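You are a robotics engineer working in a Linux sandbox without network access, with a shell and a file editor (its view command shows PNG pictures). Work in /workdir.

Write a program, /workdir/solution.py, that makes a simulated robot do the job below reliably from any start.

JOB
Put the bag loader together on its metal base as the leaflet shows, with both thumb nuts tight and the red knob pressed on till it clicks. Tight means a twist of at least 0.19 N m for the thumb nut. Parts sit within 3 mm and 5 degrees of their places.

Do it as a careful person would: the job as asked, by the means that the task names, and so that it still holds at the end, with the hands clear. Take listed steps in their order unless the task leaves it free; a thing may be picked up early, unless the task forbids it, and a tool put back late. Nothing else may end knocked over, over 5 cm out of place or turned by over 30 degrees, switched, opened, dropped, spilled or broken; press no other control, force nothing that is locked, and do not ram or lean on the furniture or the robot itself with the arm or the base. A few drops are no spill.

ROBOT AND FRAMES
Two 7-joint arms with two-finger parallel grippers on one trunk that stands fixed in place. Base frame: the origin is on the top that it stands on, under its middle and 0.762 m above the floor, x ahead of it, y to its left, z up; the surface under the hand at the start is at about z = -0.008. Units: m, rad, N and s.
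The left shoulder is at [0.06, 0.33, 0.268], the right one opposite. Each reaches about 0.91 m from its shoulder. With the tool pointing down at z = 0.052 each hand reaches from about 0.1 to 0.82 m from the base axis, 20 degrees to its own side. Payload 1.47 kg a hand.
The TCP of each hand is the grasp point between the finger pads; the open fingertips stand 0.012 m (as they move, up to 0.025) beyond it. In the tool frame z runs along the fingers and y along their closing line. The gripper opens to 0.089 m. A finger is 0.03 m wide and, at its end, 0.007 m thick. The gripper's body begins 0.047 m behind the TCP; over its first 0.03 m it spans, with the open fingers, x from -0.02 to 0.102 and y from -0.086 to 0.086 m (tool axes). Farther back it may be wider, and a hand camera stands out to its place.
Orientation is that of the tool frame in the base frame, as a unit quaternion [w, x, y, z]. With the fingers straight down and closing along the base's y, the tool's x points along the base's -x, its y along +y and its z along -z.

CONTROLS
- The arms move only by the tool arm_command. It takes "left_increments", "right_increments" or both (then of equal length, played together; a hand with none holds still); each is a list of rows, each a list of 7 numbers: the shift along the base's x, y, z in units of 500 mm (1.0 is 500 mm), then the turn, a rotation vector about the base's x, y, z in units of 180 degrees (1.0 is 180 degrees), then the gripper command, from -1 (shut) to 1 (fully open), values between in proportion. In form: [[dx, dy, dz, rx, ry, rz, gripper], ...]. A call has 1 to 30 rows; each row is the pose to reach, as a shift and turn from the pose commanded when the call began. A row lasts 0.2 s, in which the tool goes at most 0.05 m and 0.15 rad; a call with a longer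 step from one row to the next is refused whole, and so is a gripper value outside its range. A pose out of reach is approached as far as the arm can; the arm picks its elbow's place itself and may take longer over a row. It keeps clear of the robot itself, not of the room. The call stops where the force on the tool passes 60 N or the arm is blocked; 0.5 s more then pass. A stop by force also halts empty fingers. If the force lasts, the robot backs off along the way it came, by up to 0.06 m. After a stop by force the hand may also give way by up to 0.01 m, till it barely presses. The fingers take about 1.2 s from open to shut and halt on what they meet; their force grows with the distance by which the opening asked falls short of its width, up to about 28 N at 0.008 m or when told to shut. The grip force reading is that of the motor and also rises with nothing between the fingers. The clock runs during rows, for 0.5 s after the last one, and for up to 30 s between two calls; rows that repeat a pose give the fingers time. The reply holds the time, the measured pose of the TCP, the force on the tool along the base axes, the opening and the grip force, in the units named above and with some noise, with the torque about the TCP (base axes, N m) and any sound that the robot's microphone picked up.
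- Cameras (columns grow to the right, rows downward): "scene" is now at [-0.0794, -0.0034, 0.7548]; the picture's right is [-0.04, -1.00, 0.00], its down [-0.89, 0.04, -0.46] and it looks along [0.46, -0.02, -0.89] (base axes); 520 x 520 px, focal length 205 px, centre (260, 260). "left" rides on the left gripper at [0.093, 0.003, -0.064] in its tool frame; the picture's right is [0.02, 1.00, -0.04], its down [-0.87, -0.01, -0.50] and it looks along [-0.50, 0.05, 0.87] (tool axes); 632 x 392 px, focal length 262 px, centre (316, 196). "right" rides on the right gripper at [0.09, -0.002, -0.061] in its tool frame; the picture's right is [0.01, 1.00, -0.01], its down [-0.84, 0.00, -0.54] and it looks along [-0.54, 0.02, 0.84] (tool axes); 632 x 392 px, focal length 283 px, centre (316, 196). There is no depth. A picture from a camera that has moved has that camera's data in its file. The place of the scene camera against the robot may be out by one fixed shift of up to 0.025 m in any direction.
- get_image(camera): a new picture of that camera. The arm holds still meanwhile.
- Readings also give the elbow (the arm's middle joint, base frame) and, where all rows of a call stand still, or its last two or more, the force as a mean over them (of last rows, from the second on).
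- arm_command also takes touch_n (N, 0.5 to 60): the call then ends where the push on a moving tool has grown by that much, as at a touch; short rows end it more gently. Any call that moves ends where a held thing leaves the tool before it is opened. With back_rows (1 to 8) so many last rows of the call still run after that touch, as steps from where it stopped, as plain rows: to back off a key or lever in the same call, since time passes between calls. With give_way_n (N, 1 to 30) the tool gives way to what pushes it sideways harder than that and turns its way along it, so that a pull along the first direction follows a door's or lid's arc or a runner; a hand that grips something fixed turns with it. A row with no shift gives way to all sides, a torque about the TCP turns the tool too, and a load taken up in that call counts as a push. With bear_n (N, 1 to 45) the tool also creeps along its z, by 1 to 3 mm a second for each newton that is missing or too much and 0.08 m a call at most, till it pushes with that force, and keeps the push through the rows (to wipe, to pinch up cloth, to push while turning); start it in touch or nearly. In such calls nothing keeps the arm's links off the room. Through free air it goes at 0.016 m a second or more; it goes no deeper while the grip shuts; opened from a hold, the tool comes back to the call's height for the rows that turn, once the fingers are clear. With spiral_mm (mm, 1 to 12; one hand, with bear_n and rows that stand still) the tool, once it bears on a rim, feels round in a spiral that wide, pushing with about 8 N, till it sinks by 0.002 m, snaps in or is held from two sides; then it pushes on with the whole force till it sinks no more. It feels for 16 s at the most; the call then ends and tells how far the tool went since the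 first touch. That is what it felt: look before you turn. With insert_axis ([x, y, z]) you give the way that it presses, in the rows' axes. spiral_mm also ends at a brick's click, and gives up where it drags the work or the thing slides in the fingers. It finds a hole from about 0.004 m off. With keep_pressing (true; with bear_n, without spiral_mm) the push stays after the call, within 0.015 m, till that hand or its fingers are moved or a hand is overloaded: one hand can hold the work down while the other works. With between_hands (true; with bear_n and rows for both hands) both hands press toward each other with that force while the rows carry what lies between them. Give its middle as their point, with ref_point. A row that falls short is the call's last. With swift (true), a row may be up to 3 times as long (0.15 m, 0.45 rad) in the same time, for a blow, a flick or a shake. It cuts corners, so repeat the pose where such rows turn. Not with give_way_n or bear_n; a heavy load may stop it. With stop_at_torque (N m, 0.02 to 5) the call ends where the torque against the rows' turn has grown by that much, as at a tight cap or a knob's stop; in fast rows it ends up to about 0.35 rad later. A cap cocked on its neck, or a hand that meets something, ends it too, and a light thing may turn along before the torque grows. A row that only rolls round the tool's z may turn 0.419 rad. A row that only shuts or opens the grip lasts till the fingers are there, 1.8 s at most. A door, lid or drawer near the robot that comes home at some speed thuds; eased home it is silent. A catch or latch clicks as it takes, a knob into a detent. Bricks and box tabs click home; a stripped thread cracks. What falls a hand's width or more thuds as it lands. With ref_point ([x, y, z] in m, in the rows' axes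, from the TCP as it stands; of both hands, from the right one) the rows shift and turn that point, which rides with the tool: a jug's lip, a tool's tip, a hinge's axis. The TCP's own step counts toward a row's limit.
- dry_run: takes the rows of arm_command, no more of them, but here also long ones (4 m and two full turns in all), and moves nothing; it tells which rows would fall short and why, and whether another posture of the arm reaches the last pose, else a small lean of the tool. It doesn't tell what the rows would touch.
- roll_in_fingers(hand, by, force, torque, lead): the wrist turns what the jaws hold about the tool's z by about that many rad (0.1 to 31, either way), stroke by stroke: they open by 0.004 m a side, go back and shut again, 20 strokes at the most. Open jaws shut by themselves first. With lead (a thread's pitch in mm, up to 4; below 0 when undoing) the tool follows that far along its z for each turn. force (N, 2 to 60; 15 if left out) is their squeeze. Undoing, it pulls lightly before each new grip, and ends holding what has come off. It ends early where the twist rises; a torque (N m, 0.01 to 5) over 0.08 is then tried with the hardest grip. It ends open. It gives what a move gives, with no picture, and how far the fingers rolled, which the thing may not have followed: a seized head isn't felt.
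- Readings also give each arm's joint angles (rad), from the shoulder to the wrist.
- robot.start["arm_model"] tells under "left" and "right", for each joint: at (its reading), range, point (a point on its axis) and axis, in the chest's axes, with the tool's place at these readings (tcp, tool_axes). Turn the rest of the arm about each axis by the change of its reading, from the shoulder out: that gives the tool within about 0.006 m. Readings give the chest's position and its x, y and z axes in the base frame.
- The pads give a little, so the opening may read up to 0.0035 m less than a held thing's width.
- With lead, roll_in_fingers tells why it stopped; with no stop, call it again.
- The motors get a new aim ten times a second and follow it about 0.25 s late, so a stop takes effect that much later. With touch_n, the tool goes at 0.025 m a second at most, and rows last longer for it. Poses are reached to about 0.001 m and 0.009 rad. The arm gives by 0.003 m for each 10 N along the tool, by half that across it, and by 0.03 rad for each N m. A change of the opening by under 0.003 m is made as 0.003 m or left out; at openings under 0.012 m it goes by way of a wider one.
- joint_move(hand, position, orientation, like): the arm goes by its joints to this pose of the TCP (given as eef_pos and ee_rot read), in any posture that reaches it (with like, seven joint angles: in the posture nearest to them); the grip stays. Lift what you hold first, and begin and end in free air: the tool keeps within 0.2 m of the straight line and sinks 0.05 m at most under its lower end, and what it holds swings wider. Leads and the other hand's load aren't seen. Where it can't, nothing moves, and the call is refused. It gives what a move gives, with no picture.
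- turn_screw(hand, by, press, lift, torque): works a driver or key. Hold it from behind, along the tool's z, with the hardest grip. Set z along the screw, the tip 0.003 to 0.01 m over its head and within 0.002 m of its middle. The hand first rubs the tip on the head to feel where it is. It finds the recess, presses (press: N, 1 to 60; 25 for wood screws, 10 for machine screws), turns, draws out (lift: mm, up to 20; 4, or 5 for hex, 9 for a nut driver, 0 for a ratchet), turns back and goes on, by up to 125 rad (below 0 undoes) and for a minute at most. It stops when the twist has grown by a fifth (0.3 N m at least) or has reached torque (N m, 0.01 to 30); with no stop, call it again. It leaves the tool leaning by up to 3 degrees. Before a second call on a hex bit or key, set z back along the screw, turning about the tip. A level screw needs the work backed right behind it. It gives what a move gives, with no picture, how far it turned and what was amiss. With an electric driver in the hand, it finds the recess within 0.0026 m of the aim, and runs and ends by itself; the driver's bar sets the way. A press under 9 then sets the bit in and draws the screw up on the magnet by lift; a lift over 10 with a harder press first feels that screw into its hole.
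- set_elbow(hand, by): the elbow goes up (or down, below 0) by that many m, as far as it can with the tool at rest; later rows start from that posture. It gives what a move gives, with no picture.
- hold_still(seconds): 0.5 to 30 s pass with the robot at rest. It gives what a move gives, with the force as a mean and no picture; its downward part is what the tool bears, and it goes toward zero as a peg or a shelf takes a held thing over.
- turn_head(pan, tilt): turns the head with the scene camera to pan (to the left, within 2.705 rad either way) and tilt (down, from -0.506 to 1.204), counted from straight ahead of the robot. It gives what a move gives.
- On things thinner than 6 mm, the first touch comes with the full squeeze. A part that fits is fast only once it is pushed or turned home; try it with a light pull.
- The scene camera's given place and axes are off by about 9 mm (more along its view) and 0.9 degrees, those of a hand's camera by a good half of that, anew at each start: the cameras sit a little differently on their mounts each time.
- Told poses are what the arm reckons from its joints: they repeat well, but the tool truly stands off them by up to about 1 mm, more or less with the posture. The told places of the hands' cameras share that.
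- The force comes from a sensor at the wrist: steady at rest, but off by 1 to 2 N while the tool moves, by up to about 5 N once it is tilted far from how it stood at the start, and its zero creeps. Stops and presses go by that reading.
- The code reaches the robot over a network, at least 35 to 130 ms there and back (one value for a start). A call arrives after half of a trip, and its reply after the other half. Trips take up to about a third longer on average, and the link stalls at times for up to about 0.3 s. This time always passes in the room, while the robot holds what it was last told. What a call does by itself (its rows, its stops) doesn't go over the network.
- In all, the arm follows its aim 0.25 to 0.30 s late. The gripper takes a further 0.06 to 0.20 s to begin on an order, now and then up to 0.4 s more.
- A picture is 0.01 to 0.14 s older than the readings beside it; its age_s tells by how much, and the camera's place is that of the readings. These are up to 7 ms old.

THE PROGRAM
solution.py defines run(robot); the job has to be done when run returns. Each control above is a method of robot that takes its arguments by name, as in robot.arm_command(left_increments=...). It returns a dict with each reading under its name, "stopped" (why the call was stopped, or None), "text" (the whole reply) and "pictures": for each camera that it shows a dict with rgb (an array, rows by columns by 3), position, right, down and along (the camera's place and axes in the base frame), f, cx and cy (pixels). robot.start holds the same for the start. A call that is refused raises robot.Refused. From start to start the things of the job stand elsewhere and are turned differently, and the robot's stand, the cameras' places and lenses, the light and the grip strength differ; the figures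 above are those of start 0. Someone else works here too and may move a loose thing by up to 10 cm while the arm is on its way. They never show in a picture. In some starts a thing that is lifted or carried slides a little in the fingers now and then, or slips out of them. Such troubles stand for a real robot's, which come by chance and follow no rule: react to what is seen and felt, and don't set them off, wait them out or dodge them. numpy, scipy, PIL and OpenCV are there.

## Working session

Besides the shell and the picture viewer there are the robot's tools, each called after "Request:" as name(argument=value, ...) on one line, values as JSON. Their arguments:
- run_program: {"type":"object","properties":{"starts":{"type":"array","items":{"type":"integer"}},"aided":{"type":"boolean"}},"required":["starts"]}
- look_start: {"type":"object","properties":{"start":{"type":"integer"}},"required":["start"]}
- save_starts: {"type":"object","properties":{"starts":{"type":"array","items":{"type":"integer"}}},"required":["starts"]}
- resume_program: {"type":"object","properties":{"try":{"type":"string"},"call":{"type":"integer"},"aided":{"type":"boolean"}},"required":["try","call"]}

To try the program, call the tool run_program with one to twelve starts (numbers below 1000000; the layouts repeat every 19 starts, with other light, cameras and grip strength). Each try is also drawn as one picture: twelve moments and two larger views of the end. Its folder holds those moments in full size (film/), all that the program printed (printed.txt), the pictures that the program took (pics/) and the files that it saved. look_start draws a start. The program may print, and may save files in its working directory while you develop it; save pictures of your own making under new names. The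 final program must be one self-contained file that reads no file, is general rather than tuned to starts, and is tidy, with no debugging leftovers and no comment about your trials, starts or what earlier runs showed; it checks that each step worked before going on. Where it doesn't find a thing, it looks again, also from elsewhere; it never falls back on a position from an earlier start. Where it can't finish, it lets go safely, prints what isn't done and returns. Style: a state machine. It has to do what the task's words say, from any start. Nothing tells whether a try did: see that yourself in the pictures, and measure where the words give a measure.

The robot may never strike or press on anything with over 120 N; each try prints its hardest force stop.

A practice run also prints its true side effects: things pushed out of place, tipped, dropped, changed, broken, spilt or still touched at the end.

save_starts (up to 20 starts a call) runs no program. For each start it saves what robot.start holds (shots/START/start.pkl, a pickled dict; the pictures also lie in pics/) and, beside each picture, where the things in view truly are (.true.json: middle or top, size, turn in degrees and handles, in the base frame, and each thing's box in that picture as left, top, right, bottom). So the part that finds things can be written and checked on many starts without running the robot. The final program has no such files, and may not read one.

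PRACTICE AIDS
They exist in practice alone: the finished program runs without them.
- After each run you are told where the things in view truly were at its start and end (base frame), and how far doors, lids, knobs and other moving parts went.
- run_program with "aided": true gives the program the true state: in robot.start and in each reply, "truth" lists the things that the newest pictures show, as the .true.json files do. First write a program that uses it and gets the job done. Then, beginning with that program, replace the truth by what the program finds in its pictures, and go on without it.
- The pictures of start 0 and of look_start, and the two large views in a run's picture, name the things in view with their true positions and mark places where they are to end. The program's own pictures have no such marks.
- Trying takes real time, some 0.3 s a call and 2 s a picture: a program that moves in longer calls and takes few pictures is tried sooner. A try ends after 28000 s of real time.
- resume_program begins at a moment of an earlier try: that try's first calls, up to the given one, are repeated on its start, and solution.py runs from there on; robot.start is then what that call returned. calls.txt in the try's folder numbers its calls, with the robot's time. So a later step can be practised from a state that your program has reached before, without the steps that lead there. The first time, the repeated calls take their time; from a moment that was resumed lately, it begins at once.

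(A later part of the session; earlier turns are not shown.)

```bash
cd /workdir && cat src/g_job.py | head -520
```

```text
# ---------------------------------------------------------------- choosing a hold

# tool: the TCP's pose in the part's frame; width: the part's, between the jaws; opening: the jaws', on the way in.
Hold = collections.namedtuple("Hold", "cost tool width opening")


def holds(scene, seen):
    """All ways to take the part as it lies, whether or not there is room for them."""
    kit = scene.kit
    kind, shape = KINDS[seen.kind], kit.shapes[seen.kind]
    up = seen.pose[2, :3]
    upright = up[2] > np.cos(32 * DEG)
    if kind.symmetry <= 2:
        closings = np.vstack([np.eye(3), -np.eye(3)])
    elif abs(up[2]) > np.cos(32 * DEG):
        along_base = ring(1, 0, sides=4) @ (inverse(scene.base) @ seen.pose)[:3, :3]
        closings = [*ring(1, 0, sides=kind.symmetry), *unit(along_base * (1, 1, 0))]
    else:
        closings = [*unit(np.cross([UP, -UP], up)), UP, -UP]
    narrowest = np.ptp(shape.pieces[0][:, 1])
    grips = sorted({side * along for along in kind.grips for side in (1, -1)})
    rises = (0, 1.2, 3, 6) if upright else (0, 1.2, 3, 6, 13, 19)
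    for closing in closings:
        spans = np.vstack(shape.pieces) @ closing
        width = np.ptp(spans)
        if width > 70 * MM or abs(closing @ up) > 0.72 or abs(spans.min() + spans.max()) > 2 * MM:
            continue
        outermost = abs(shape.points @ closing)
        flanks = shape.points[outermost > outermost.max() - 0.3 * MM]
        inward = -UP if upright else unit(closing * (closing @ up) - up)
        axes = np.c_[np.cross(closing, inward), closing, inward]
        for along, lean, rise in itertools.product(grips, (0, 18, -18, 35, -30), rises):
            tool = (frame(axes, (along * axes[:, 0] - rise * inward) * MM) @ turn(y=lean * DEG)
                    @ shift(z=kind.bite * kit.mm[2] - pad_end(width)))
            overlap, skew = pad_overlap(apply(inverse(tool), flanks), width) / MM, np.pi - tilt_of(tool)
            cost = (kind.grips.index(abs(along)) + min(rise / 3, 2.5) + max(0, 4 - overlap)
                    + 4 * skew + 4 * (skew > 5 * DEG) + 5 * abs(closing[2]) + (width > 1.007 * narrowest))
            if not upright:
                # A lean toward the part's top, with the camera on that side, helps to stand it up again.
                cost += 8 * min(0, skew - tilt_of(seen.pose)) + 6 * (tool[2, 0] < -0.1)
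            if overlap > 1.6:
                yield Hold(cost, tool, width, width + 12 * MM)
                yield Hold(cost + 1.25, tool, width, width + 7 * MM)


def pad_overlap(flanks, width):
    """How far the pads reach over most of the upper edge of a part's flanks, given as points in the tool frame."""
    depths = pad_end(width) - flanks[abs(flanks[:, 0]) < 14 * MM, 2]
    return np.percentile(depths, 75) if len(depths) > 5 else 0.0


def gripper_at(tool, opening, width=None):
    """The gripper as (shape, pose), with its fingers as deep as they come in closing on that width."""
    return gripper_shape(round(opening / MM)), tool @ shift(z=pad_end(opening if width is None else width))


# ---------------------------------------------------------------- the job

# Places from which a hand surveys: mm to its own side of the board's middle, mm toward the leaflet, facing.
STATIONS = [(130, 80, 180), (150, 0, 90), (60, 20, 0), (220, 40, 230), (40, -20, 150)]
HOVER = 0.075
FROM_ABOVE = 155 * DEG
NUT_TORQUES = (0.28,) * 10 + (0.24, 0.21)
PRESS_LIMIT = 52
# How often a state may come up within one step of the leaflet.
MOST_VISITS = {"recover": 20, "survey": 16, "inspect": 36, "shove": 8, "pick": 20, "check": 12,
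               "screw": 3, "press": 3, "square": 5}


class Job:
    """The state machine. Each state is a method that gives the next one; a Trouble leads to recover.

    At the start:   find_base -> calibrate_hand -> survey, for each hand
    For each part:  choose -> inspect -> choose -> pick -> carry -> insert -> check (-> screw or press -> check)
    Hemmed in:      shove -> review -> choose
    Held askew:     (hand_over ->) set_down -> choose
    Pusher shifted: square -> review
    After trouble:  recover -> review -> choose
    At the end:     finish
    """

    def __init__(self, robot):
        self.robot = robot
        readings = dict(robot.start)
        self.hands = [Hand(robot, name, readings) for name in ("left", "right")]
        self.hand = self.hands[0]
        self.scene = Scene([(0, 0), *(hand.shoulder for hand in self.hands)])
        self.step = STEPS[0]
        self.bases = {}
        self.part = self.hold = self.held = self.seat = None
        self.views, self.tried = [], []
        self.fastened = set()
        self.counts = collections.Counter()

    def run(self):
        state = self.find_base
        while state:
            self.counts[self.step, state] += 1
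            if self.visits(state) > MOST_VISITS.get(state.__name__, np.inf):
                state = self.finish
            try:
                state = state()
            except (Trouble, self.robot.Refused) as trouble:
                print("Trouble:", trouble)
                state = self.recover

    # ------------------------------------------------------------ helpers

    @property
    def kind(self):
        return KINDS[self.step.kind]

    @property
    def shape(self):
        return self.scene.kit.shapes[self.step.kind]

    @property
    def hover(self):
        """The lift that takes the part clear of its seat."""
        return shift(z=self.kind.entry * self.scene.kit.mm[2] + 4 * MM)

    @property
    def other_hand(self):
        return next(hand for hand in self.hands if hand is not self.hand)

    def visits(self, state):
        return self.counts[self.step, state]

    def use(self, hand):
        """Changes hands. The two arms reckon the same place differently, by up to a millimetre."""
        if hand is not self.hand:
            self.hand.park()
            if hand in self.bases and self.hand in self.bases:
                self.scene.base = self.bases[hand] @ inverse(self.bases[self.hand]) @ self.scene.base
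            self.hand = hand

    def route(self, goal):
        """Up, across and down: high enough for gripper and load to clear the work and the leaflet."""
        def bodies(tool):
            load = [] if self.held is None else [(self.shape, tool @ self.held)]
            return [gripper_at(tool, FULL_OPENING, 20 * MM), *load]

        start = self.hand.aim
        top = max(shape.extent(pose)[1] for shape, pose in self.scene.assembly() + self.scene.parts()) + 12 * MM
        top += max(tool[2, 3] - shape.extent(pose)[0] for tool in (start, goal) for shape, pose in bodies(tool))
        top += 0.02 * (self.held is None)
        for height in top + np.array([0, 0.04, 0.08, 0.14]):
            way = [raised(start, height), raised(goal, height)]
            across = [tool for tool in self.hand.path(way, 0.1, 0.4) if tool[2, 3] > height - MM]
            if all(clearance(*body, self.scene.leaflet()) > 5 * MM for tool in across for body in bodies(tool)):
                break
        return [*way, goal]

    def travel(self, goal):
        self.hand.go(*self.route(goal), stride=0.035 if self.held is None else 0.025)

    def withdraw(self):
        """Lets go, if the fingers hold anything, and lifts the hand clear."""
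        hand = self.hand
        if hand.is_holding():
            hand.grip(hand.opening + 8 * MM)
        self.held = None
        back = hand.aim @ shift(z=-0.02)
        ways = [[back, self.route(back)[1]], *([shift(x=x) @ self.route(hand.aim)[1]] for x in (0, 0.04, 0.1))]
        hand.go(*next((way for way in ways if hand.reaches(*way)), ways[0]), stride=0.015, exactly=False)

    def look_twice(self, hover):
        """Two views of what lies under this pose, from the side and from the pose itself, with open fingers."""
        hand, views = self.hand, []
        hand.open_wide()
        hover = self.route(hover)[1]
        sign = 1 if hand.wrist_turn(hover) > 0 else -1
        asides = [hover @ turn(z=sign * angle * DEG) for angle in (60, -60, 30, -30)]
        asides += [hover @ shift(0, y, -0.02) for y in (0.05, -0.05)]
        aside = next((pose for pose in asides if hand.reaches(*self.route(pose)[:2], hover)), shift(z=0.05) @ hover)
        for pose in (self.route(aside)[1], hover):
            self.travel(pose)
            views.append(hand.look())
        return views

    def look_over(self, pose):
        """Two views of a place on the base."""
        hand = self.hand
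        hovers = [tool_pose(pose[:3, 3] + 0.085 * UP, heading_and_lean(hand.aim)[0] + change) for change in (0, 1, -1)]
        return self.look_twice(min(hovers, key=lambda hover: round(hand.strain(hover) / 3)))

    def seats(self):
        """The part's seat on the base, in each turn that is as good. The knob goes where the pusher is."""
        seat = self.scene.kit.seat(self.step)
        if self.step == KNOB:
            seat[:2, 3] = self.scene.done[PUSHER][:2, 3]
        return [seat @ turn(z=2 * np.pi * k / self.kind.symmetry) for k in range(self.kind.symmetry)]

    def sits(self, step, pose):
        """Whether a part is in its place; pusher and knob may stand farther off, as they can be slid."""
        slack, twist = {"nut": (3.5, 0), "pusher": (18, 12), "knob": (20, 0)}.get(step.kind, (2.5, 3))
        proud = 0 if step in self.fastened else 1.2 * KINDS[step.kind].proud * MM
        return self.scene.sits(step, pose, slack * MM, twist * DEG, proud)

    def has_room(self, seat, held, width, margin=0.0):
        """Whether a part held like this can go into the seat, with the hand fairly upright and room to let go."""
        tool = shift(z=3 * MM) @ self.scene.base @ seat @ inverse(held)
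        return (tilt_of(held) > FROM_ABOVE
                and clearance(*gripper_at(tool, width + 8 * MM, width), self.scene.assembly()) > margin)

    def effort(self, hand, part, hold):
        """The extra cost of a hold that strains the arm, needs another hand or look, or has failed before."""
        tool, seats = part.pose @ hold.tool, self.seats()
        placing = 0
        if len(seats) <= 2 and tilt_of(hold.tool) > FROM_ABOVE:
            placing = min(hand.strain(self.scene.base @ seat @ hold.tool) for seat in seats)
        change = 0.5 * norm(rotvec(inverse(hand.aim) @ tool)) if hand is part.close else 2 * bool(part.close)
        failures = sum(is_near(tool, old, 5 * MM, 15 * DEG) for old in self.tried)
        return hand.strain(tool) + 0.5 * placing + 0.3 * (hand is not self.hand) + change + failures ** 2

    def tightness(self, part, hold):
        """The extra cost of a hold that has little room or no view of the part, or that needs a change of grip."""
        tool, others = part.pose @ hold.tool, self.scene.obstacles(but=part)

        def room(back):
            return clearance(*gripper_at(tool @ shift(z=-back * MM), hold.opening, hold.width), others) / MM

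        margin = min(room(6), room(20), room(40)) if room(0) > -1 else 0
        if margin < 0.7:
            return np.inf if part.close else 8
        direct = any(self.has_room(seat, inverse(hold.tool), hold.width, MM) for seat in self.seats())
        blind = self.scene.hides(apply(tool, (0.09, 0, -0.09)), part.pose[:3, 3])
        return 3 * (margin < 4) + 1.5 * (room(0) < 0) + 6 * (not direct) + 8 * blind

    def confirm(self, view):
        """The chosen part's pose, refined by one more view, which has to show it still there."""
        pose, cover = self.part.pose, self.scene.assembly()
        for spread, error, enough in (STILL, 2 * MM, FAINT_FIT), (SEATED, 6 * MM, GOOD_FIT):
            if fit_pose([view], self.shape, pose, spread, error, cover)[1] > enough:
                return fit_pose([*self.views, view], self.shape, pose, spread, error / 2, cover)[0]
        raise Trouble(f"the {self.kind.name} has moved")

    def is_on_its_back(self, views, pose):
        """Whether a rail or bar shows its plain face. One that was not handled yet has to show it beyond doubt."""
        doubt = 0.027 if self.visits(self.pick) > 1 else 0.012
        return tilt_of(pose) < 0.6 and countersink_contrast(views, self.scene.kit, self.step.kind, pose) < doubt

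    def way_out(self):
        """The least level shift after which the hand can raise its load without catching under the assembly."""
        tool, scene = self.hand.aim, self.scene
        bodies = [(self.shape, tool @ self.held), gripper_at(tool, self.hand.opening)]
        offsets = [shift(), *(shift(*point) for far in (8, 16, 30, 50) for point in ring(far * MM, 2 * MM, sides=12))]

        def is_clear(offset):
            needs = [(offset, -1.5 * MM), *((shift(z=rise * MM) @ offset, 2.5 * MM) for rise in range(8, 70, 8))]
            return all(clearance(shape, move @ pose, scene.assembly()) > room
                       for shape, pose in bodies for move, room in needs)

        is_low = bodies[0][1][2, 3] < scene.base[2, 3]
        return next(filter(is_clear, offsets if is_low else []), shift())

    def ways_into_the_open(self):
        """The level shifts after which the jaws would get round the chosen part, the shortest first."""
        scene, part = self.scene, self.part
        easy = sorted(holds(scene, part), key=lambda hold: hold.cost)[:64]

        def helps(way):
            moved = part._replace(pose=shift(*way) @ part.pose)
            places = [shift(*t * way + 4 * MM * UP) @ part.pose for t in (0.5, 1)]
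            tools = (moved.pose @ hold.tool for hold in easy if self.tightness(moved, hold) < np.inf)
            return (all(clearance(self.shape, place, scene.obstacles()) > -MM for place in places)
                    and any(hand.strain(tool) < 10 for tool in tools for hand in self.hands))

        ways = [scene.base[:3, :3] @ way for far in (18, 35, 55) for way in ring(far * MM, 0, sides=12)]
        return [*filter(helps, ways), 0.03 * unit((part.pose - scene.base)[:3, 3] * (1, 1, 0))]

    def strokes(self, way, from_behind):
        """Where the shut fingertips may set in to push the part this way, or to draw it by its top.

        Gives each as (cost, hand, tool).
        """
        scene, part = self.scene, self.part
        top = np.r_[part.pose[:2, 3], self.shape.extent(part.pose)[1] + fingertips(0)]
        for heading, aside in itertools.product(range(0, 360, 30), [0] if from_behind else [0, 13, -13]):
            tool = tool_pose(top - 5 * MM * from_behind * UP, yaw_of(scene.base) + heading * DEG) @ shift(x=aside * MM)
            while from_behind and clearance(*gripper_at(tool, 0), [(self.shape, part.pose)]) < 2 * MM:
                tool = shift(*-3 * MM * unit(way)) @ tool
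            room = min(clearance(*gripper_at(shift(*t * way) @ tool, 0), scene.obstacles()) for t in (0, 0.5, 1))
            for hand in self.hands:
                cost = hand.strain(tool) + (room < 4 * MM) + 100 * apart(tool, part.pose) if room > MM else np.inf
                yield cost, hand, tool

    def measure_load(self, error):
        """Sees how the part sits in the fingers. Gives the view, or None if the part cannot go in like this."""
        if not self.hand.is_holding(self.hold.width):
            raise Trouble(f"the {self.kind.name} has left the fingers")
        view, cover = self.hand.look(), self.scene.assembly()
        pose, quality = fit_pose([view], self.shape, view.tool @ self.held, HELD, error, cover, view.tool)
        slid, better = fit_pose([view], self.shape, pose, SLID, 12 * MM, cover, view.tool)
        if better > quality + 0.06:
            pose, quality = slid, better
        self.held = inverse(view.tool) @ pose
        return view if quality > FAINT_FIT and self.has_room(self.seat, self.held, self.hand.opening) else None

    def lower(self, goal):
        """Lowers the load by feel, searching for the posts if it stands on them. Tells whether it got home."""
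        hand, deep = self.hand, 4 * MM
        allowed = deep + self.kind.proud * self.scene.kit.mm[2] + 2.7 * MM
        if any(hand.feel(shift(z=-deep) @ goal, force, 2 * MM) < allowed for force in (5, 8)):
            return True
        if self.step == PUSHER:
            return False
        hand.play([hand.aim] * 2, bear_n=5, spiral_mm=3, insert_axis=[0, 0, -1])
        return hand.feel(shift(z=goal[2, 3] - deep - hand.aim[2, 3]) @ hand.aim, 8, 2 * MM) < allowed

    def go_on(self, views):
        """Takes up the first step that the views do not show done."""
        scene = self.scene
        for step in [step for step in scene.done if step not in self.fastened]:
            (shape, pose), cover = scene.body(step), scene.assembly(but=[step])
            if step == PUSHER:
                guesses = [shift(*along * MM * scene.base[:3, 0]) @ pose for along in (0, -5, 5, 11)]
                pose, quality = scene.measure(views, shape, guesses, cover)
                scene.slide(pose)
            else:
                quality = fit_pose(views, shape, pose, STILL, 2.5 * MM, cover)[1]
            if quality < FAINT_FIT - 0.03 or not self.sits(step, pose):
                del scene.done[step]
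                scene.expect(step.kind, pose)
        if {self.step, PUSHER} <= set(scene.done) and not scene.is_square(closely=self.visits(self.square) < 3):
            return self.square
        self.step = next((step for step in STEPS if step not in scene.done), None)
        return self.choose if self.step else self.finish

    # ------------------------------------------------------------ states: finding things

    def find_base(self):
        """Parks the arms and finds the metal base roughly with the head's camera."""
        for hand in self.hands:
            hand.park()
        attempt = self.visits(self.find_base) - 1
        if attempt:
            self.hand.call("turn_head", pan=(0, 0.3, -0.3)[attempt % 3], tilt=1.1)
        view = View(self.robot.get_image(camera="scene")["pictures"]["scene"])
        matches = spot(view, self.scene.kit.shapes["base"], np.array([0.35, 0, 0.03]), 0.45, cell=4 * MM)
        self.scene.base = matches[attempt // 3][1]
        return self.calibrate_hand

    def calibrate_hand(self):
        """Measures one hand's camera against the base, and the base's height by a light touch."""
        scene = self.scene
        hand = next(hand for hand in self.hands if hand not in self.bases)
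        self.use(hand)
        hand.open_wide()
        near, views = scene.base[:3, 3], []
        for heading, height in ((180, 0.2), (260, 0.1), (180, 0.1), (100, 0.1), (10, 0.1)):
            heading = hand.side * (heading - 15 * self.visits(self.recover)) * DEG
            goal = tool_pose(near + height * UP, heading) @ shift(x=-0.01)
            if hand.reaches(goal):
                hand.go(goal)
                views.append(hand.look())
        if len(views) < 3:
            raise Trouble(f"the {hand.name} hand cannot look round the base")
        base, kit, quality = calibrate(views, scene.kit, near)
        if quality < GOOD_FIT:
            raise Trouble(f"the {hand.name} camera does not show the base")
        hand.grip(0)
        top = frame(hand.aim[:3, :3], apply(base, (17 * kit.mm[0], 0, fingertips(0))))
        hand.go(shift(z=0.06) @ top, shift(z=0.015) @ top, stride=0.01)
        rise = hand.feel(shift(z=-8 * MM) @ top, 3, 1.5 * MM) - 8 * MM + hand.force[2] * 0.1 * MM
        hand.go(shift(z=0.09) @ top)
        if abs(rise) > 6 * MM:
            raise Trouble("the base is not felt where it is seen")
        hand.camera.error[:3] += rise * views[-1].told[2, :3]
        scene.kit = kit
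        scene.base = self.bases[hand] = shift(z=rise) @ base
        return self.survey

    def survey(self):
        """Looks over the board and the table round it, each time from another place."""
        scene = self.scene
        hand = min(self.bases, key=lambda hand: (self.counts[hand], hand is not self.hand))
        aside, back, facing = STATIONS[self.counts[hand] % len(STATIONS)]
        self.counts[hand] += 1
        self.use(hand)
        hand.open_wide()
        over = apply(scene.base, np.array([-20 - hand.side * aside, back, 220]) * MM)
        goal = tool_pose(over, yaw_of(scene.base) + (90 + hand.side * facing) * DEG)
        if hand.reaches(*self.route(goal)):
            self.travel(goal)
            thorough = self.visits(self.inspect) or self.visits(self.survey) > 2
            scene.update([hand.look()], apply(goal, (-0.08, 0, 0)), 0.33, self.step.kind if thorough else None)
        return self.choose if len(self.bases) == len(self.hands) else self.calibrate_hand

    def choose(self):
        """Chooses the part for this step, and the easiest hand and hold for which there is room."""
        scene = self.scene
        candidates = [seen for seen in scene.loose if seen.kind == self.step.kind]
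        if not candidates:
            return self.survey
        part = self.part = max(candidates, key=lambda seen: (
            bool(seen.close), seen.support + 0.2 * (apart(seen.pose, scene.base) < 0.1)))
        options = list(itertools.product(self.hands, holds(scene, part)))
        queue, refused = sorted((hold.cost, 0, k) for k, (_, hold) in enumerate(options)), []
        while queue and len(refused) < 25:
            cost, weighed, k = heapq.heappop(queue)
            hand, hold = options[k]
            tool = part.pose @ hold.tool
            if any(hand is other and norm(rotvec(inverse(pose) @ tool)) < 5 * DEG for other, pose in refused):
                continue
            if weighed < 2:
                cost += self.tightness(part, hold) if weighed else self.effort(hand, part, hold)
                if cost - hold.cost < TOO_COSTLY:
                    heapq.heappush(queue, (cost, weighed + 1, k))
                continue
            self.use(hand)
            if hand.reaches(*self.route(tool @ shift(z=-HOVER)), tool, self.hover @ tool):
                self.hold = hold
                return self.pick if part.close is hand else self.inspect
            refused.append((hand, tool))
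        scene.loose = [seen for seen in scene.loose if seen is not part]
        return self.shove if part.close else self.choose

    def inspect(self):
        """Measures the part and its neighbours from nearby."""
        scene, expected = self.scene, self.part.pose
        enough = GOOD_FIT - 0.02 * max(0, self.visits(self.inspect) - 3)

        def is_close(seen):
            return apart(seen.pose, expected) < 0.04

        self.views = self.look_twice(expected @ self.hold.tool @ shift(z=-HOVER))
        scene.loose = [seen for seen in scene.loose if not is_close(seen)]
        scene.update(self.views, expected[:3, 3], 0.14, self.step.kind)
        scene.loose = [seen._replace(close=self.hand if is_close(seen) else None) for seen in scene.loose
                       if seen.support > enough or not is_close(seen)]
        for seen in scene.loose:
            if seen.close and seen.kind == self.step.kind and self.sits(self.step, seen.pose):
                self.seat = min(self.seats(), key=lambda seat: norm(rotvec(inverse(scene.base @ seat) @ seen.pose)))
                return self.check
        return self.choose

    # ------------------------------------------------------------ states: handling a part

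    def shove(self):
        """Moves a part that the jaws cannot get round into the open, with the shut fingertips."""
        styles = (True, False) if self.visits(self.shove) % 2 else (False, True)
        for from_behind, way in itertools.product(styles, self.ways_into_the_open()):
            cost, hand, tool = min(self.strokes(way, from_behind), key=lambda stroke: stroke[0])
            if cost < TOO_COSTLY:
                break
        else:
            raise Trouble(f"no hand can get at the {self.kind.name}")
        self.scene.expect(self.step.kind, shift(*way / 2) @ self.part.pose)
        self.use(hand)
        hand.grip(0)
        self.travel(shift(z=0.04) @ tool)
        if from_behind:
            if hand.feel(tool, 3) < 2 * MM:
                hand.feel(shift(*way + 4 * MM * unit(way)) @ tool, 6)
        elif hand.feel(shift(z=-0.012) @ tool, 3) > 2 * MM:
            hand.play(hand.path([shift(*way) @ hand.aim], 3 * MM, 0.1), bear_n=4)
        self.withdraw()
        return self.review

    def pick(self):
        """Takes the part, after a last look that it is still there."""
        hand, scene, hold = self.hand, self.scene, self.hold
        rest = [seen._replace(close=None) for seen in scene.loose if seen is not self.part]
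        scene.loose = [*rest, self.part._replace(close=None)]
        tool = self.part.pose @ hold.tool
        self.tried.append(tool)
        hand.grip(hold.opening)
        self.travel(tool @ shift(z=-HOVER))
        if hand.feel(tool @ shift(z=-0.03), 8) > 3 * MM:
            raise Trouble(f"the hand met something above the {self.kind.name}")
        view = hand.look()
        pose = self.confirm(view)
        if hand.feel(pose @ hold.tool, 8) > 3 * MM:
            raise Trouble(f"the fingers met something on the way to the {self.kind.name}")
        hand.grip(0)
        if not hand.is_holding(hold.width):
            raise Trouble(f"the fingers missed the {self.kind.name}")
        self.held = inverse(hold.tool)
        self.held[[0, 2], 3] = (inverse(hand.pose) @ pose)[[0, 2], 3]
        if self.is_on_its_back([*self.views, view], pose):
            self.held = self.held @ turn(x=np.pi)
        free = self.way_out() @ hand.aim
        for goal in (free, self.hover @ free):
            if not hand.is_at(goal) and all(hand.feel(goal, force) > 3 * MM for force in (6, 7)):
                self.held = None
                raise Trouble(f"the {self.kind.name} is stuck")
        scene.loose = rest
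        for each in self.hands:
            each.clicked = False
        return self.carry

    def carry(self):
        """Brings the part over its seat, if it can be put in the way it is held."""
        hand, held = self.hand, self.held
        tools = [(self.scene.base @ seat @ inverse(held), seat) for seat in self.seats()]
        tools = [(tool, seat) for tool, seat in tools if self.has_room(seat, held, hand.opening)]
        for tool, seat in tools:
            if is_near(self.hover @ tool, hand.aim, 15 * MM, 15 * DEG):
                self.seat = seat
                return self.insert
        for tool, seat in sorted(tools, key=lambda option: hand.strain(option[0])):
            if hand.reaches(*self.route(tool)):
                self.seat = seat
                self.travel(self.route(tool)[1])
                return self.insert
        return self.hand_over if tilt_of(held) < 115 * DEG else self.set_down

    def hand_over(self):
        """Passes a part that lay on its side or back to the other hand, which takes it the right way up."""
        giver, taker, scene = self.hand, self.other_hand, self.scene
        given, slack = inverse(self.held), 24 * MM
        in_the_way = [gripper_at(given, giver.opening + slack, giver.opening), gripper_at(given, giver.opening)]
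        options = sorted(holds(scene, Sighting(self.step.kind, np.eye(4), 1)), key=lambda hold: hold.cost)
        hold = next((hold for hold in options
                     if clearance(*gripper_at(hold.tool, hold.width), in_the_way) > 8 * MM), None)
        if hold is None:
            return self.set_down
```

```bash
cd /workdir && sed -n 520,720p src/g_job.py
```

```text
            return self.set_down
        facing = Rotation.align_vectors([(0, giver.side, 0)], [(hold.tool - given)[:3, 2]])[0].as_matrix()
        meetings = [shift(x, 0, z) @ turn(y=spin * DEG) @ frame(facing)
                    for x, z, spin in itertools.product((0.27, 0.35), (0.17, 0.25), range(0, 360, 30))]
        meetings = [(pose @ given, pose @ hold.tool) for pose in meetings]
        meetings.sort(key=lambda pair: giver.strain(pair[0]) + taker.strain(pair[1]))
        for offer, take in meetings[:12]:
            room = min(clearance(*gripper_at(tool, FULL_OPENING), scene.leaflet()) for tool in (offer, take))
            if room > 0.02 and giver.reaches(*self.route(offer)):
                break
        else:
            return self.set_down
        self.travel(offer)
        taker.grip(hold.width + slack)
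        taker.go(take @ shift(z=-0.08))
        if taker.feel(take, 8) > 3 * MM:
            raise Trouble(f"the {taker.name} hand did not get to the {self.kind.name}")
        taker.grip(0)
        if not taker.is_holding(hold.width):
            raise Trouble(f"the {taker.name} hand missed the {self.kind.name}")
        giver.grip(giver.opening + slack)
        self.use(taker)
        self.hold, self.held = hold, inverse(hold.tool)
        return self.set_down

    def set_down(self):
        """Lays the part on a free patch of the board, as upright as the hand can lean, to take it anew."""
        hand, scene, held = self.hand, self.scene, self.held
        skew = np.pi - tilt_of(held)
        lean = min(skew, np.clip(skew - 18 * DEG, 38 * DEG, 65 * DEG))
        others = [*scene.parts(), *scene.assembly(), *scene.leaflet()]
        options = []
        for x, y, yaw in itertools.product((-230, -190, -150, 190, 215), (-60, -10, 40, 90), range(0, 360, 30)):
            pose = scene.base @ scene.kit.at(x, y, 0) @ turn(z=yaw * DEG)
            axis = unit(heading_and_lean(pose @ inverse(held) @ turn(y=-3 * DEG))[1])
            pose = nudged(pose, np.r_[0, 0, 0, (lean - skew) * axis])
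            bodies = [(self.shape, pose), gripper_at(pose @ inverse(held), hand.opening)]
            down = shift(z=scene.height(0) - min(shape.extent(place)[0] for shape, place in bodies))
            tool = down @ pose @ inverse(held)
            cramp = max(0, 0.08 - apply(tool, (0, 0, -0.25))[0],
                        *(0.27 - norm(pose[:2, 3] - each.shoulder) for each in self.hands))
            cost = hand.strain(tool) + 3 * apart(tool, hand.aim) + abs(x) / 100 + 100 * cramp
            options.append((cost, tool, [(shape, down @ place) for shape, place in bodies]))
        options.sort(key=lambda option: option[0])
        for (limit, margin), (cost, tool, bodies) in itertools.product([(10, 0.035), (10, 0.01), (25, 0.005)], options):
            if cost < limit and all(clearance(*body, others) > margin for body in bodies) \
                    and hand.reaches(*self.route(tool)):
                self.travel(shift(z=0.03) @ tool)
                hand.feel(shift(z=-4 * MM) @ tool, 4)
                scene.expect(self.step.kind, tool @ held)
                self.withdraw()
                return self.review if self.visits(self.insert) else self.choose
        raise Trouble(f"there is no free place for the {self.kind.name}")

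    def insert(self):
        """Lines the part up by sight, lowers it by feel and lets go."""
        hand, scene, hover = self.hand, self.scene, self.hover
        if not self.measure_load(4 * MM):
            return self.set_down
        goal = hover @ scene.base @ self.seat @ inverse(self.held)
        hand.go(raised(goal, hand.aim[2, 3]), stride=6 * MM)
        if hand.is_at(goal) or hand.feel(goal, 6) < 2 * MM:
            view = self.measure_load(2 * MM)
            if not view:
                return self.set_down
            base = scene.measure_base([view], STILL, [(self.shape, view.tool @ self.held)])
            goal = base @ self.seat @ inverse(self.held)
            hand.feel(hover @ goal, 6)
            if self.lower(goal):
                scene.expect(self.step.kind, base @ self.seat)
                self.withdraw()
                return self.check
        hand.feel(hover @ hand.aim, 10)
        return self.insert if self.visits(self.insert) % 3 else self.set_down

    def check(self):
        """Sees whether the part sits in its place, and goes on to fasten it, or to the next step."""
        scene, kind, step = self.scene, self.kind, self.step
        if step == KNOB and any(hand.clicked for hand in self.hands):
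            self.fastened.add(step)
        guesses = [shift(z=proud * MM) @ scene.base @ self.seat for proud in {0, kind.proud}]
        views = self.look_over(guesses[-1])
        pose, quality = scene.measure(views, self.shape, guesses, scene.assembly())
        scene.base = scene.measure_base(views, NESTED, [(self.shape, pose)])
        if quality < FAINT_FIT or not self.sits(step, pose):
            self.fastened.discard(step)
            raise Trouble(f"the {kind.name} does not sit in its place")
        self.seat = scene.seated(step, pose)
        if step == KNOB:
            scene.done[PUSHER][:2, 3] = self.seat[:2, 3]
        if kind.proud and step not in self.fastened:
            return self.screw if step.kind == "nut" else self.press
        scene.done[step] = self.seat
        scene.loose = [seen for seen in scene.loose if seen.kind != step.kind or apart(seen.pose, pose) > 0.015]
        return self.go_on(views)

    def screw(self):
        """Runs the nut down its stud and tightens it; one that has jammed is backed off first."""
        hand, scene = self.hand, self.scene
        width = np.ptp(self.shape.pieces[0][:, 1])
        middle = (scene.base @ self.seat)[:3, 3]
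        tool = tool_pose(middle + pad_end(width) * UP, heading_and_lean(hand.aim)[0])
        hand.grip(width + 12 * MM)
        self.travel(shift(z=0.04) @ tool)
        if hand.feel(shift(z=3 * MM) @ tool, 8) > 3 * MM:
            raise Trouble("the fingers met something on the way to the thumb nut")
        if self.visits(self.screw) > 1:
            hand.call("roll_in_fingers", hand=hand.name, by=-2.0, torque=0.35)
        for torque in NUT_TORQUES:
            if "torque asked" in hand.call("roll_in_fingers", hand=hand.name, by=8.0, lead=1.0, torque=torque)["text"]:
                self.fastened.update([self.step, *CLAMPED])
                break
            hand.go(tool)
        self.withdraw()
        return self.check

    def press(self):
        """Presses the knob down with the shut fingertips, harder step by step, till it clicks."""
        hand = self.hand
        top = self.scene.base @ self.seat
        tool = tool_pose(np.r_[top[:2, 3], self.shape.extent(top)[1] + fingertips(0)], heading_and_lean(hand.aim)[0])
        hand.grip(0)
        self.travel(shift(z=0.025) @ tool)
        rest = hand.force
        if abs(hand.feel(shift(z=-5 * MM) @ tool, 3, 2 * MM) - 7 * MM) > 5 * MM:
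            raise Trouble("the knob is not felt where it is seen")
        aims = [hand.aim]
        while not hand.clicked and norm(hand.force - rest) < PRESS_LIMIT and len(aims) < 18:
            # The arm bends aside under load, which would drag the pusher along its slide.
            drift = (hand.pose - tool)[:2, 3] - 0.25 * MM * (hand.force - rest)[:2]
            aims.append(shift(*-drift.clip(-2 * MM, 2 * MM), -2 * MM) @ aims[-1])
            if hand.play([aims[-1]] * 2)["stopped"]:
                break
        hand.play([*aims[::-1], shift(z=5 * MM) @ aims[0]])
        self.withdraw()
        return self.check

    def square(self):
        """Takes the pusher between the jaws where it stands, and slides it to its place."""
        hand, scene = self.hand, self.scene
        shape, pose = scene.body(PUSHER)
        seat, width = scene.base @ scene.kit.seat(PUSHER), np.ptp(shape.pieces[0][:, 1])
        goal = min((tool_pose(seat[:3, 3] + (pad_end(width) - MM) * UP, yaw_of(seat) + half) for half in (0, np.pi)),
                   key=hand.strain)
        tool = shift(*(pose - seat)[:2, 3]) @ goal
        hand.grip(width + 14 * MM)
        self.travel(shift(z=0.05) @ tool)
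        if hand.feel(tool, 8) > 3 * MM:
            raise Trouble("the fingers met something on the way to the pusher block")
        hand.grip(0)
        hand.feel(goal, 8, MM)
        scene.slide(shift(*(hand.pose - goal)[:2, 3]) @ seat)
        self.withdraw()
        return self.review

    # ------------------------------------------------------------ states: troubles and the end

    def recover(self):
        """Gets clear after a trouble, and takes the step up again from what is in the fingers."""
        hand, scene = self.hand, self.scene
        if len(self.bases) < len(self.hands):
            return self.calibrate_hand if self.bases else self.find_base
        self.other_hand.open_wide()
        self.other_hand.park()
        if self.held is not None:
            hand.grip(0)
            if hand.is_holding():
                hand.feel(self.route(hand.aim)[0], 10)
                return self.carry if self.visits(self.recover) % 2 else self.set_down
            scene.expect(self.step.kind, hand.aim @ self.held)
        self.withdraw()
        return self.review if apart(hand.aim, scene.base) < 0.16 else self.choose

    def review(self):
        """Sees that the parts fitted so far are still in their places."""
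        if not self.scene.done:
            return self.choose
        views = self.look_over(self.scene.base @ shift(x=-0.02, z=0.04))
        self.scene.base = self.scene.measure_base(views, NESTED, [])
        return self.go_on(views)

    def finish(self):
        """Lets go safely, takes the hands clear and tells what is not done."""
        try:
            if self.held is not None and self.hand.is_holding():
                self.hand.feel(shift(z=-0.15) @ self.hand.aim, 5)
            if self.hand.command < 1:
                self.withdraw()
            self.hand.park()
        except (Trouble, self.robot.Refused) as trouble:
            print("The hand could not be parked:", trouble)
        missing = [KINDS[step.kind].name for step in STEPS
                   if step not in self.scene.done or step == PUSHER and not self.scene.is_square(closely=False)]
        print("Not done: " + ", ".join(missing) if missing else "The bag loader is put together.")


def run(robot):
    Job(robot).run()
```

```bash
cd /workdir && cat src/e_hand.py src/f_scene.py
```

```text
# ---------------------------------------------------------------- moving a hand

POINT_DOWN = turn(y=np.pi)
TOO_COSTLY = 35


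class Trouble(Exception):
    """A step went wrong in a way that a new attempt may mend."""


def tool_pose(position, heading, lean=(0, 0, 0)):
    """The tool pointing down, with its camera looking toward heading, then leaned by a rotation vector."""
    return frame(pos=position) @ turn(*lean) @ turn(z=heading) @ POINT_DOWN


def heading_and_lean(pose):
    axis = np.cross(-UP, pose[:3, 2])
    lean = unit(axis) * np.arctan2(norm(axis), -pose[2, 2])
    return yaw_of(turn(*-lean) @ pose @ POINT_DOWN), lean


def raised(pose, height):
    """The pose moved straight up to at least this height."""
    return shift(z=max(0.0, height - pose[2, 3])) @ pose


class Arm:
    """An arm's chain of joints."""

    def __init__(self, start, name):
        model = start["arm_model"][name]
        chest = frame(np.transpose(start["chest axes"]), start["chest position"])
        self.joints, self.limits = np.array(model["at"]), np.array(model["range"]).T
        self.points, self.axes = apply(chest, model["point"]), unit(model["axis"] @ chest[:3, :3].T)
        self.tool = chest @ frame(np.transpose(model["tool_axes"]), model["tcp"])

    def forward(self, joints):
        """The tool's pose at these joint angles, and each joint's point and axis."""
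        motion, points, axes = np.eye(4), [], []
        for point, axis, angle in zip(self.points, self.axes, joints - self.joints):
            points.append(apply(motion, point))
            axes.append(motion[:3, :3] @ axis)
            motion = motion @ nudge(np.r_[point, axis * angle]) @ shift(*-point)
        return motion @ self.tool, np.array(points), np.array(axes)

    def solve(self, pose, joints):
        """The joint angles near these that reach the pose without the third joint's help, or None."""
        for _ in range(15):
            tool, points, axes = self.forward(joints)
            error = np.r_[(pose - tool)[:3, 3], 0.2 * rotvec(pose @ inverse(tool))]
            if norm(error) < 0.3 * MM:
                return joints
            rates = np.c_[np.cross(axes, tool[:3, 3] - points), 0.2 * axes]
            rates[2] = 0
            step = rates @ np.linalg.solve(rates.T @ rates + 1e-4 * np.eye(6), error)
            joints = joints + step / max(1, abs(step).max() / 0.5)
        return None


class Hand:
    """One arm with its gripper and camera. Both hands share the latest readings."""

    def __init__(self, robot, name, readings):
        self.robot, self.name, self.readings = robot, name, readings
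        self.side = 1 if name == "left" else -1
        self.arm = Arm(robot.start, name)
        self.shoulder = self.arm.points[0, :2]
        self.camera = Camera()
        self.aim = self.pose
        self.command = 1.0
        self.clicked = False

    @property
    def pose(self):
        w, x, y, z = self.readings[self.name + "_ee_rot"]
        return frame(Rotation.from_quat([x, y, z, w]).as_matrix(), self.readings[self.name + "_eef_pos"])

    @property
    def joints(self):
        return np.array(self.readings[self.name + "_joint angles"])

    @property
    def opening(self):
        return self.readings[self.name + "_gripper_width"]

    @property
    def force(self):
        return np.array(self.readings[self.name + "_wrist_force"])

    def is_holding(self, width=None):
        """Whether the jaws have shut on something, and on something of this width if one is given."""
        return self.command == -1 and self.opening > MM and (width is None or abs(self.opening - width) < 4 * MM)

    def call(self, control, **arguments):
        reply = getattr(self.robot, control)(**arguments)
        self.readings.update(reply)
        self.aim = self.pose
        self.clicked |= any(sound in str(reply.get("heard")) for sound in ("snap", "click"))
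        return reply

    def look(self):
        view = View(self.robot.get_image(camera=self.name)["pictures"][self.name], self.camera, self.opening)
        self.camera.note_mount(inverse(self.pose) @ view.told)
        return view

    def bearing(self, pose):
        """The direction from the shoulder to the pose."""
        return np.arctan2(*(pose[:2, 3] - self.shoulder)[::-1])

    def wrist_turn(self, pose):
        """About where the wrist's last joint stands in this pose; its ends are near half a turn."""
        return wrap(heading_and_lean(pose)[0] - self.bearing(pose) - np.pi)

    def elbow_out(self, joints):
        """How far the elbow stands out to the side, where there may be a wall."""
        return max(0, self.side * (self.arm.forward(joints)[1][3, 1] - self.shoulder[1]) - 0.05)

    def posture(self, pose):
        """The joint angles that reach the pose with the elbow on top, or swivelled inward if need be; or None."""
        seed = [-self.side * self.bearing(pose), -0.2, 0, 2.1, 0, 1.1, self.side * self.wrist_turn(pose)]
        joints = self.arm.solve(pose, np.array(seed))
        while joints is not None and self.elbow_out(joints) and joints[2] < 0.9:
            joints = self.arm.solve(pose, joints + (-0.15, 0, 0.15, 0, 0, 0, 0))
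        return None if joints is None else np.r_[joints[:6], wrap(joints[6])]

    def strain(self, pose):
        """How awkward the pose is: a joint near its stop, the wrist nearly straight, the tool leaning,
        the hand close to the robot, or the elbow out to the side."""
        joints = self.posture(pose)
        if joints is None:
            return TOO_COSTLY
        wrist, camera = apply(pose, [(0, 0, -0.25), (0.1, 0, -0.08)])[:, :2]
        other_shoulder = self.shoulder * (1, -1)
        reach, twist = norm(wrist - self.shoulder), abs(joints[6])
        travel_left = np.minimum(joints - self.arm.limits[0], self.arm.limits[1] - joints)
        bind = max(0, 0.1 - travel_left.min(), 0.4 - joints[5], abs(joints[4]) - 1.7)
        cramp = max(0, 0.225 - reach, reach - 0.59, 0.22 - norm(wrist - other_shoulder),
                    0.13 - norm(camera - [self.shoulder, other_shoulder]).min(), 0.1 - norm(camera))
        return ((twist / 2.5) ** 8 + 0.1 * twist + 3 * abs(reach - 0.36) + 50 * bind + 200 * cramp
                + 80 * self.elbow_out(joints) + (np.pi - tilt_of(pose)) ** 2)

    def path(self, goals, stride, swing):
        """Poses in short steps through the goals; a wide turn goes the way that the wrist allows."""
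        here, poses, wrist = self.aim, [], self.side * self.joints[6]
        for goal in goals:
            (heading, lean), (new_heading, new_lean) = heading_and_lean(here), heading_and_lean(goal)
            change, way = wrap(new_heading - heading), goal[:3, 3] - here[:3, 3]
            wrist += change - wrap(self.bearing(goal) - self.bearing(here))
            if abs(change) > 0.5 or norm(way[:2]) > 0.06:
                joints = self.posture(goal)
                turns = round(((0 if joints is None else self.side * joints[6]) - wrist) / (2 * np.pi))
                change, wrist = change + 2 * np.pi * turns, wrist + 2 * np.pi * turns
            count = int(max(norm(way) / stride, (abs(change) + norm(new_lean - lean)) / swing)) + 1
            poses += [tool_pose(here[:3, 3] + t * way, heading + t * change, lean + t * (new_lean - lean))
                      for t in np.arange(1, count + 1) / count]
            here = goal
        return poses

    def rows(self, poses):
        here = self.aim
        rows = [np.r_[(pose[:3, 3] - here[:3, 3]) / 0.5, rotvec(pose @ inverse(here)) / np.pi, self.command]
                for pose in poses]
        return {self.name + "_increments": np.round(rows, 7).tolist()}

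    def reaches(self, *goals):
        try:
            return "fall short" not in self.robot.dry_run(**self.rows(self.path(goals, 1.0, 1.0)))["text"]
        except self.robot.Refused:
            return False

    def is_at(self, pose):
        return is_near(pose, self.pose, 4 * MM, 2 * DEG)

    def play(self, poses, **options):
        """Plays the poses as the rows of one call, and keeps track of the pose then commanded."""
        reply = self.call("arm_command", **self.rows(poses), **options)
        if not reply["stopped"] and (self.is_at(poses[-1]) or norm(self.force) > 5):
            self.aim = poses[-1]
        return reply

    def swing(self, pose):
        """Goes to the pose by the joints, if the arm can, which keeps its posture from drifting."""
        joints = self.posture(pose)
        if joints is None:
            return
        x, y, z, w = Rotation.from_matrix(pose[:3, :3]).as_quat().tolist()
        try:
            reply = self.call("joint_move", hand=self.name, position=pose[:3, 3].tolist(), orientation=[w, x, y, z],
                              like=joints.tolist())
        except self.robot.Refused:
            return
        if reply["stopped"]:
            raise Trouble(reply["stopped"])
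        if self.is_at(pose):
            self.aim = pose

    def glide(self, goal, stride, slack):
        """Goes straight to the goal and comes to rest there, or at most slack short of it."""
        for _ in range(3):
            stopped = self.play([*self.path([goal], stride, 0.135), goal][:30])["stopped"]
            if self.is_at(goal) and "held thing" not in (stopped or ""):
                return
            if stopped:
                raise Trouble(stopped)
        if norm((goal - self.pose)[:3, 3]) >= slack:
            raise Trouble(f"the {self.name} hand did not get through")

    def go(self, *goals, stride=0.035, exactly=True):
        """Goes through the goals by a way that should be free."""
        for k, goal in enumerate(goals, 1):
            is_wide = apart(goal, self.aim) > 0.05 or norm(rotvec(goal @ inverse(self.aim))) > 0.25
            if is_wide or self.elbow_out(self.joints) and goal[2, 3] > self.aim[2, 3] + 0.05:
                for pose in self.path([goal], 0.12, 1.6):
                    self.swing(pose)
            if exactly and k == len(goals):
                self.glide(goal, stride, 0)
            elif not self.is_at(goal):
                self.glide(goal, stride, 0.035)

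    def feel(self, goal, force, stride=3 * MM):
        """Goes slowly and straight toward the goal till it meets this force. Gives the distance left."""
        poses = self.path([goal], max(stride, norm((goal - self.aim)[:3, 3]) / 28), 0.1)
        way = unit((goal - self.aim)[:3, 3])
        stopped = self.play(poses + poses[-1:], touch_n=force)["stopped"] or ""
        left = (goal - self.pose)[:3, 3] @ way
        if "row's line" in stopped:
            self.aim = shift(*-left * way) @ goal
        if "held thing" in stopped:
            raise Trouble(stopped)
        return left

    def grip(self, opening):
        self.command = float(np.clip(2 * opening / FULL_OPENING - 1, -1, 1))
        return self.play([self.aim] * 2)

    def open_wide(self):
        if self.command < 1:
            self.grip(FULL_OPENING)

    def park(self):
        goal = tool_pose(np.r_[self.shoulder + (0.24, self.side * 0.09), 0.26], self.side * 150 * DEG)
        if not self.is_at(goal):
            up = raised(self.aim @ shift(z=-0.04), 0.17)
            self.go(up, shift(x=max(0.0, 0.26 - up[0, 3])) @ up, goal)


# ---------------------------------------------------------------- what stands where

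# close: the hand that has measured the pose from nearby, or None.
Sighting = collections.namedtuple("Sighting", "kind pose support close", defaults=[None])

# How far a fit may shift (mm) and turn (degrees) a thing, by what is known of it.
LEVEL = (10, 10, 0.3, 0.1, 0.1, 15)
ANYHOW = (10, 10, 8, 12, 12, 15)
HELD = (0.35, 0.3, 3, 0.3, 0.7, 0.3)
SLID = (4, 0.3, 8, 0.3, 12, 0.3)
STILL = (0.7, 0.7, 0.3, 0.06, 0.06, 0.3)
SEATED = (2, 2, 0.7, 0.5, 0.5, 8)
NESTED = (0.7, 0.7, 0.02, 0.01, 0.01, 0.4)
FAINT_FIT, GOOD_FIT, SURE_FIT = 0.4, 0.5, 0.7

# Heights over the board (mm of the drawing) at which a dropped part may be caught on other things.
PERCHES = (15, 32, 48, 62)


def best(sightings):
    return max(sightings, key=lambda seen: seen.support)


class Scene:
    """The things of the job: the base, the parts on it by their step, and the loose ones."""

    def __init__(self, columns):
        self.kit = Kit()
        self.base = np.eye(4)
        self.done = {}
        self.loose = []
        self.columns = Shape([lathe([(0.048, -0.05), (0.048, 0.1)], x, y, 8) for x, y in columns], spacing=20 * MM)

    def height(self, over_board):
        return (self.base @ self.kit.at(0, 0, over_board - 30))[2, 3]

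    def assembly(self, but=()):
        parts = [self.body(step) for step in self.done if step not in but]
        return [(self.kit.shapes["base"], self.base), *parts]

    def body(self, step):
        return self.kit.shapes[step.kind], self.base @ self.done[step]

    def ground(self):
        return [(self.kit.board, self.base), (self.columns, np.eye(4))]

    def leaflet(self):
        return [(self.kit.leaflet_zone, self.base)]

    def parts(self, but=None):
        return [(self.kit.shapes[seen.kind], seen.pose) for seen in self.loose
                if seen is not but and seen.support > GOOD_FIT]

    def obstacles(self, but=None):
        return [*self.parts(but), *self.assembly(), *self.ground(), *self.leaflet()]

    def hides(self, eye, point):
        """Whether the assembly stands between the eye and the point."""
        return any(shape.hides(apply(inverse(pose), eye), apply(inverse(pose), [point]))[0]
                   for shape, pose in self.assembly())

    def expect(self, kind, pose):
        """Notes that a part of this kind should be looked for about here."""
        self.loose.append(Sighting(kind, frame(pos=(*pose[:2, 3], self.height(10))) @ turn(z=yaw_of(pose)), 1.0))

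    def seated(self, step, pose):
        """The pose in the base's frame, made level at the height of the step's seat."""
        pose = inverse(self.base) @ pose
        return shift(*pose[:2, 3], self.kit.seat(step)[2, 3]) @ turn(z=yaw_of(pose))

    def sits(self, step, pose, slack, twist, proud=0.0):
        """Whether a part in this pose lies flat in the step's place, off by less than slack and twist."""
        shape, seat, pose = self.kit.shapes[step.kind], self.kit.seat(step), inverse(self.base) @ pose
        symmetry = KINDS[step.kind].symmetry
        in_line = abs(wrap(symmetry * (yaw_of(pose) - step.yaw))) < symmetry * twist or symmetry > 2
        lifts = (apply(pose, shape.points) - apply(seat, shape.points))[:, 2]
        return apart(pose, seat) < slack and in_line and -3 * MM < lifts.max() < proud + 2.6 * MM

    def is_square(self, closely):
        """Whether the pusher stands within its tolerance, or even well within it."""
        slack, twist = (1.5, 2.5) if closely else (2.6, 4)
        return self.sits(PUSHER, self.body(PUSHER)[1], slack * MM, twist * DEG)

    def slide(self, pose):
        """Notes that the pusher now stands in this pose, and with it the knob if that is on."""
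        self.done.update({step: self.seated(step, pose) for step in SLIDING if step in self.done})

    def measure(self, views, shape, guesses, cover):
        """The pose and support of a part that should be seated at one of the guesses."""
        pose, quality = max((fit_pose(views, shape, guess, SEATED, 3 * MM, cover) for guess in guesses),
                            key=lambda fit: fit[1])
        askew, better = fit_pose(views, shape, pose, ANYHOW, 6 * MM, cover)
        return (askew, better) if better > quality + 0.06 else (pose, quality)

    def measure_base(self, views, spread, cover):
        (shape, pose), *parts = self.assembly()
        return fit_pose(views, shape, pose, spread, 2.5 * MM, cover, riders=parts)[0]

    def distinct(self, sightings):
        """The sightings, best first, without those that overlap a better one."""
        kept, shapes = [], self.kit.shapes
        for seen in sorted(sightings, key=lambda seen: -seen.support):
            if clearance(shapes[seen.kind], seen.pose, [(shapes[old.kind], old.pose) for old in kept]) > -2.5 * MM \
                    and all(norm(seen.pose[:3, 3] - old.pose[:3, 3]) > 12 * MM for old in kept):
                kept.append(seen)
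        return kept

    def sighting(self, views, kind, guess, spread, error):
        """Fits a loose part. An unlikely pose has to fit better, and one that is sunk in something hardly counts."""
        shape, assembly = self.kit.shapes[kind], self.assembly()
        pose, quality = fit_pose(views, shape, guess, spread, error, assembly)
        is_fitted = any(other is shape and norm((place - pose)[:3, 3]) < 8 * MM for other, place in assembly)
        is_arm_mount = shape.colour == "black" and self.columns.distance(pose[None, :3, 3])[0] < 0.05
        if is_fitted or is_arm_mount:
            return Sighting(kind, pose, 0.0)
        sunk = any(other.distance(apply(inverse(place) @ pose, shape.points)).min() < -3.5 * MM
                   for other, place in assembly + self.ground())
        return Sighting(kind, pose, quality - 0.05 * (spread == ANYHOW) - 0.04 * (tilt_of(pose) > 1) - 0.3 * sunk)

    def either_way_up(self, views, nut):
        """Decides which way up a nut lies. Only its hub tells, and that shows faintly from above."""
        other = self.sighting(views, "nut", nut.pose @ self.kit.at(0, 0, 5) @ turn(x=np.pi), ANYHOW, 4 * MM)
        return max([nut, other], key=lambda seen: seen.support + 0.08 * (tilt_of(seen.pose) > 2))

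    def sightings(self, views, kind, centre, radius, thorough):
        """The loose parts of this kind round centre; if thorough, also toppled ones and those on other things."""
        shape, found = self.kit.shapes[kind], []
        stances = [turn(*np.multiply(fall, DEG)) for fall in [(0, 0), *KINDS[kind].falls * thorough]]

        def search(view, stance, rests, spread):
            eye, levels = view.pose[:3, 3], [self.height(rest) - shape.extent(stance)[0] for rest in rests]
            for score, match in spot(view, shape, np.r_[centre[:2], levels[0]], radius,
                                     self.assembly() + self.leaflet(), count=3, stance=stance):
                if score > 0.2 and all(apart(seen.pose, match) > 0.02 for seen in found if seen.support > SURE_FIT):
                    ray = (eye - match[:3, 3]) / (eye[2] - levels[0])
                    guesses = [shift(*ray * (level - levels[0])) @ match for level in levels]
                    found.append(best(self.sighting(views, kind, guess, spread, 15 * MM) for guess in guesses))

        def rock(seen):
            angles = [14] if seen.support > SURE_FIT else [14, -38]
            tilts = [nudged(seen.pose, np.r_[0, 0, 0, axis]) for by in angles for axis in ring(by * DEG, 0, sides=5)]
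            other = best(self.sighting(views, kind, guess, ANYHOW, 8 * MM) for guess in [seen.pose, *tilts])
            return rock(other) if other.support > seen.support + 0.03 else best([seen, other])

        for view in views[::-1]:
            for stance in stances:
                search(view, stance, KINDS[kind].rests, LEVEL)
            if not thorough or any(seen.support > SURE_FIT for seen in found):
                break
        else:
            for stance, perch in itertools.product(stances, PERCHES if len(views) > 1 else PERCHES[1:3]):
                search(views[-1], stance, [perch], ANYHOW)
        if thorough and len(views) > 1:
            found = [rock(seen) for seen in sorted(found, key=lambda seen: -seen.support)[:5]]
            found = [self.either_way_up(views, seen) if kind == "nut" else seen for seen in found]
        return self.distinct(seen for seen in found if seen.support > FAINT_FIT)

    def update(self, views, centre, radius, wanted):
        """Adds what the views show of the parts that are still to be fitted."""
        for kind in dict.fromkeys(step.kind for step in STEPS if step not in self.done):
            self.loose += self.sightings(views, kind, centre, radius, kind == wanted)
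        self.loose = self.distinct(self.loose)
```

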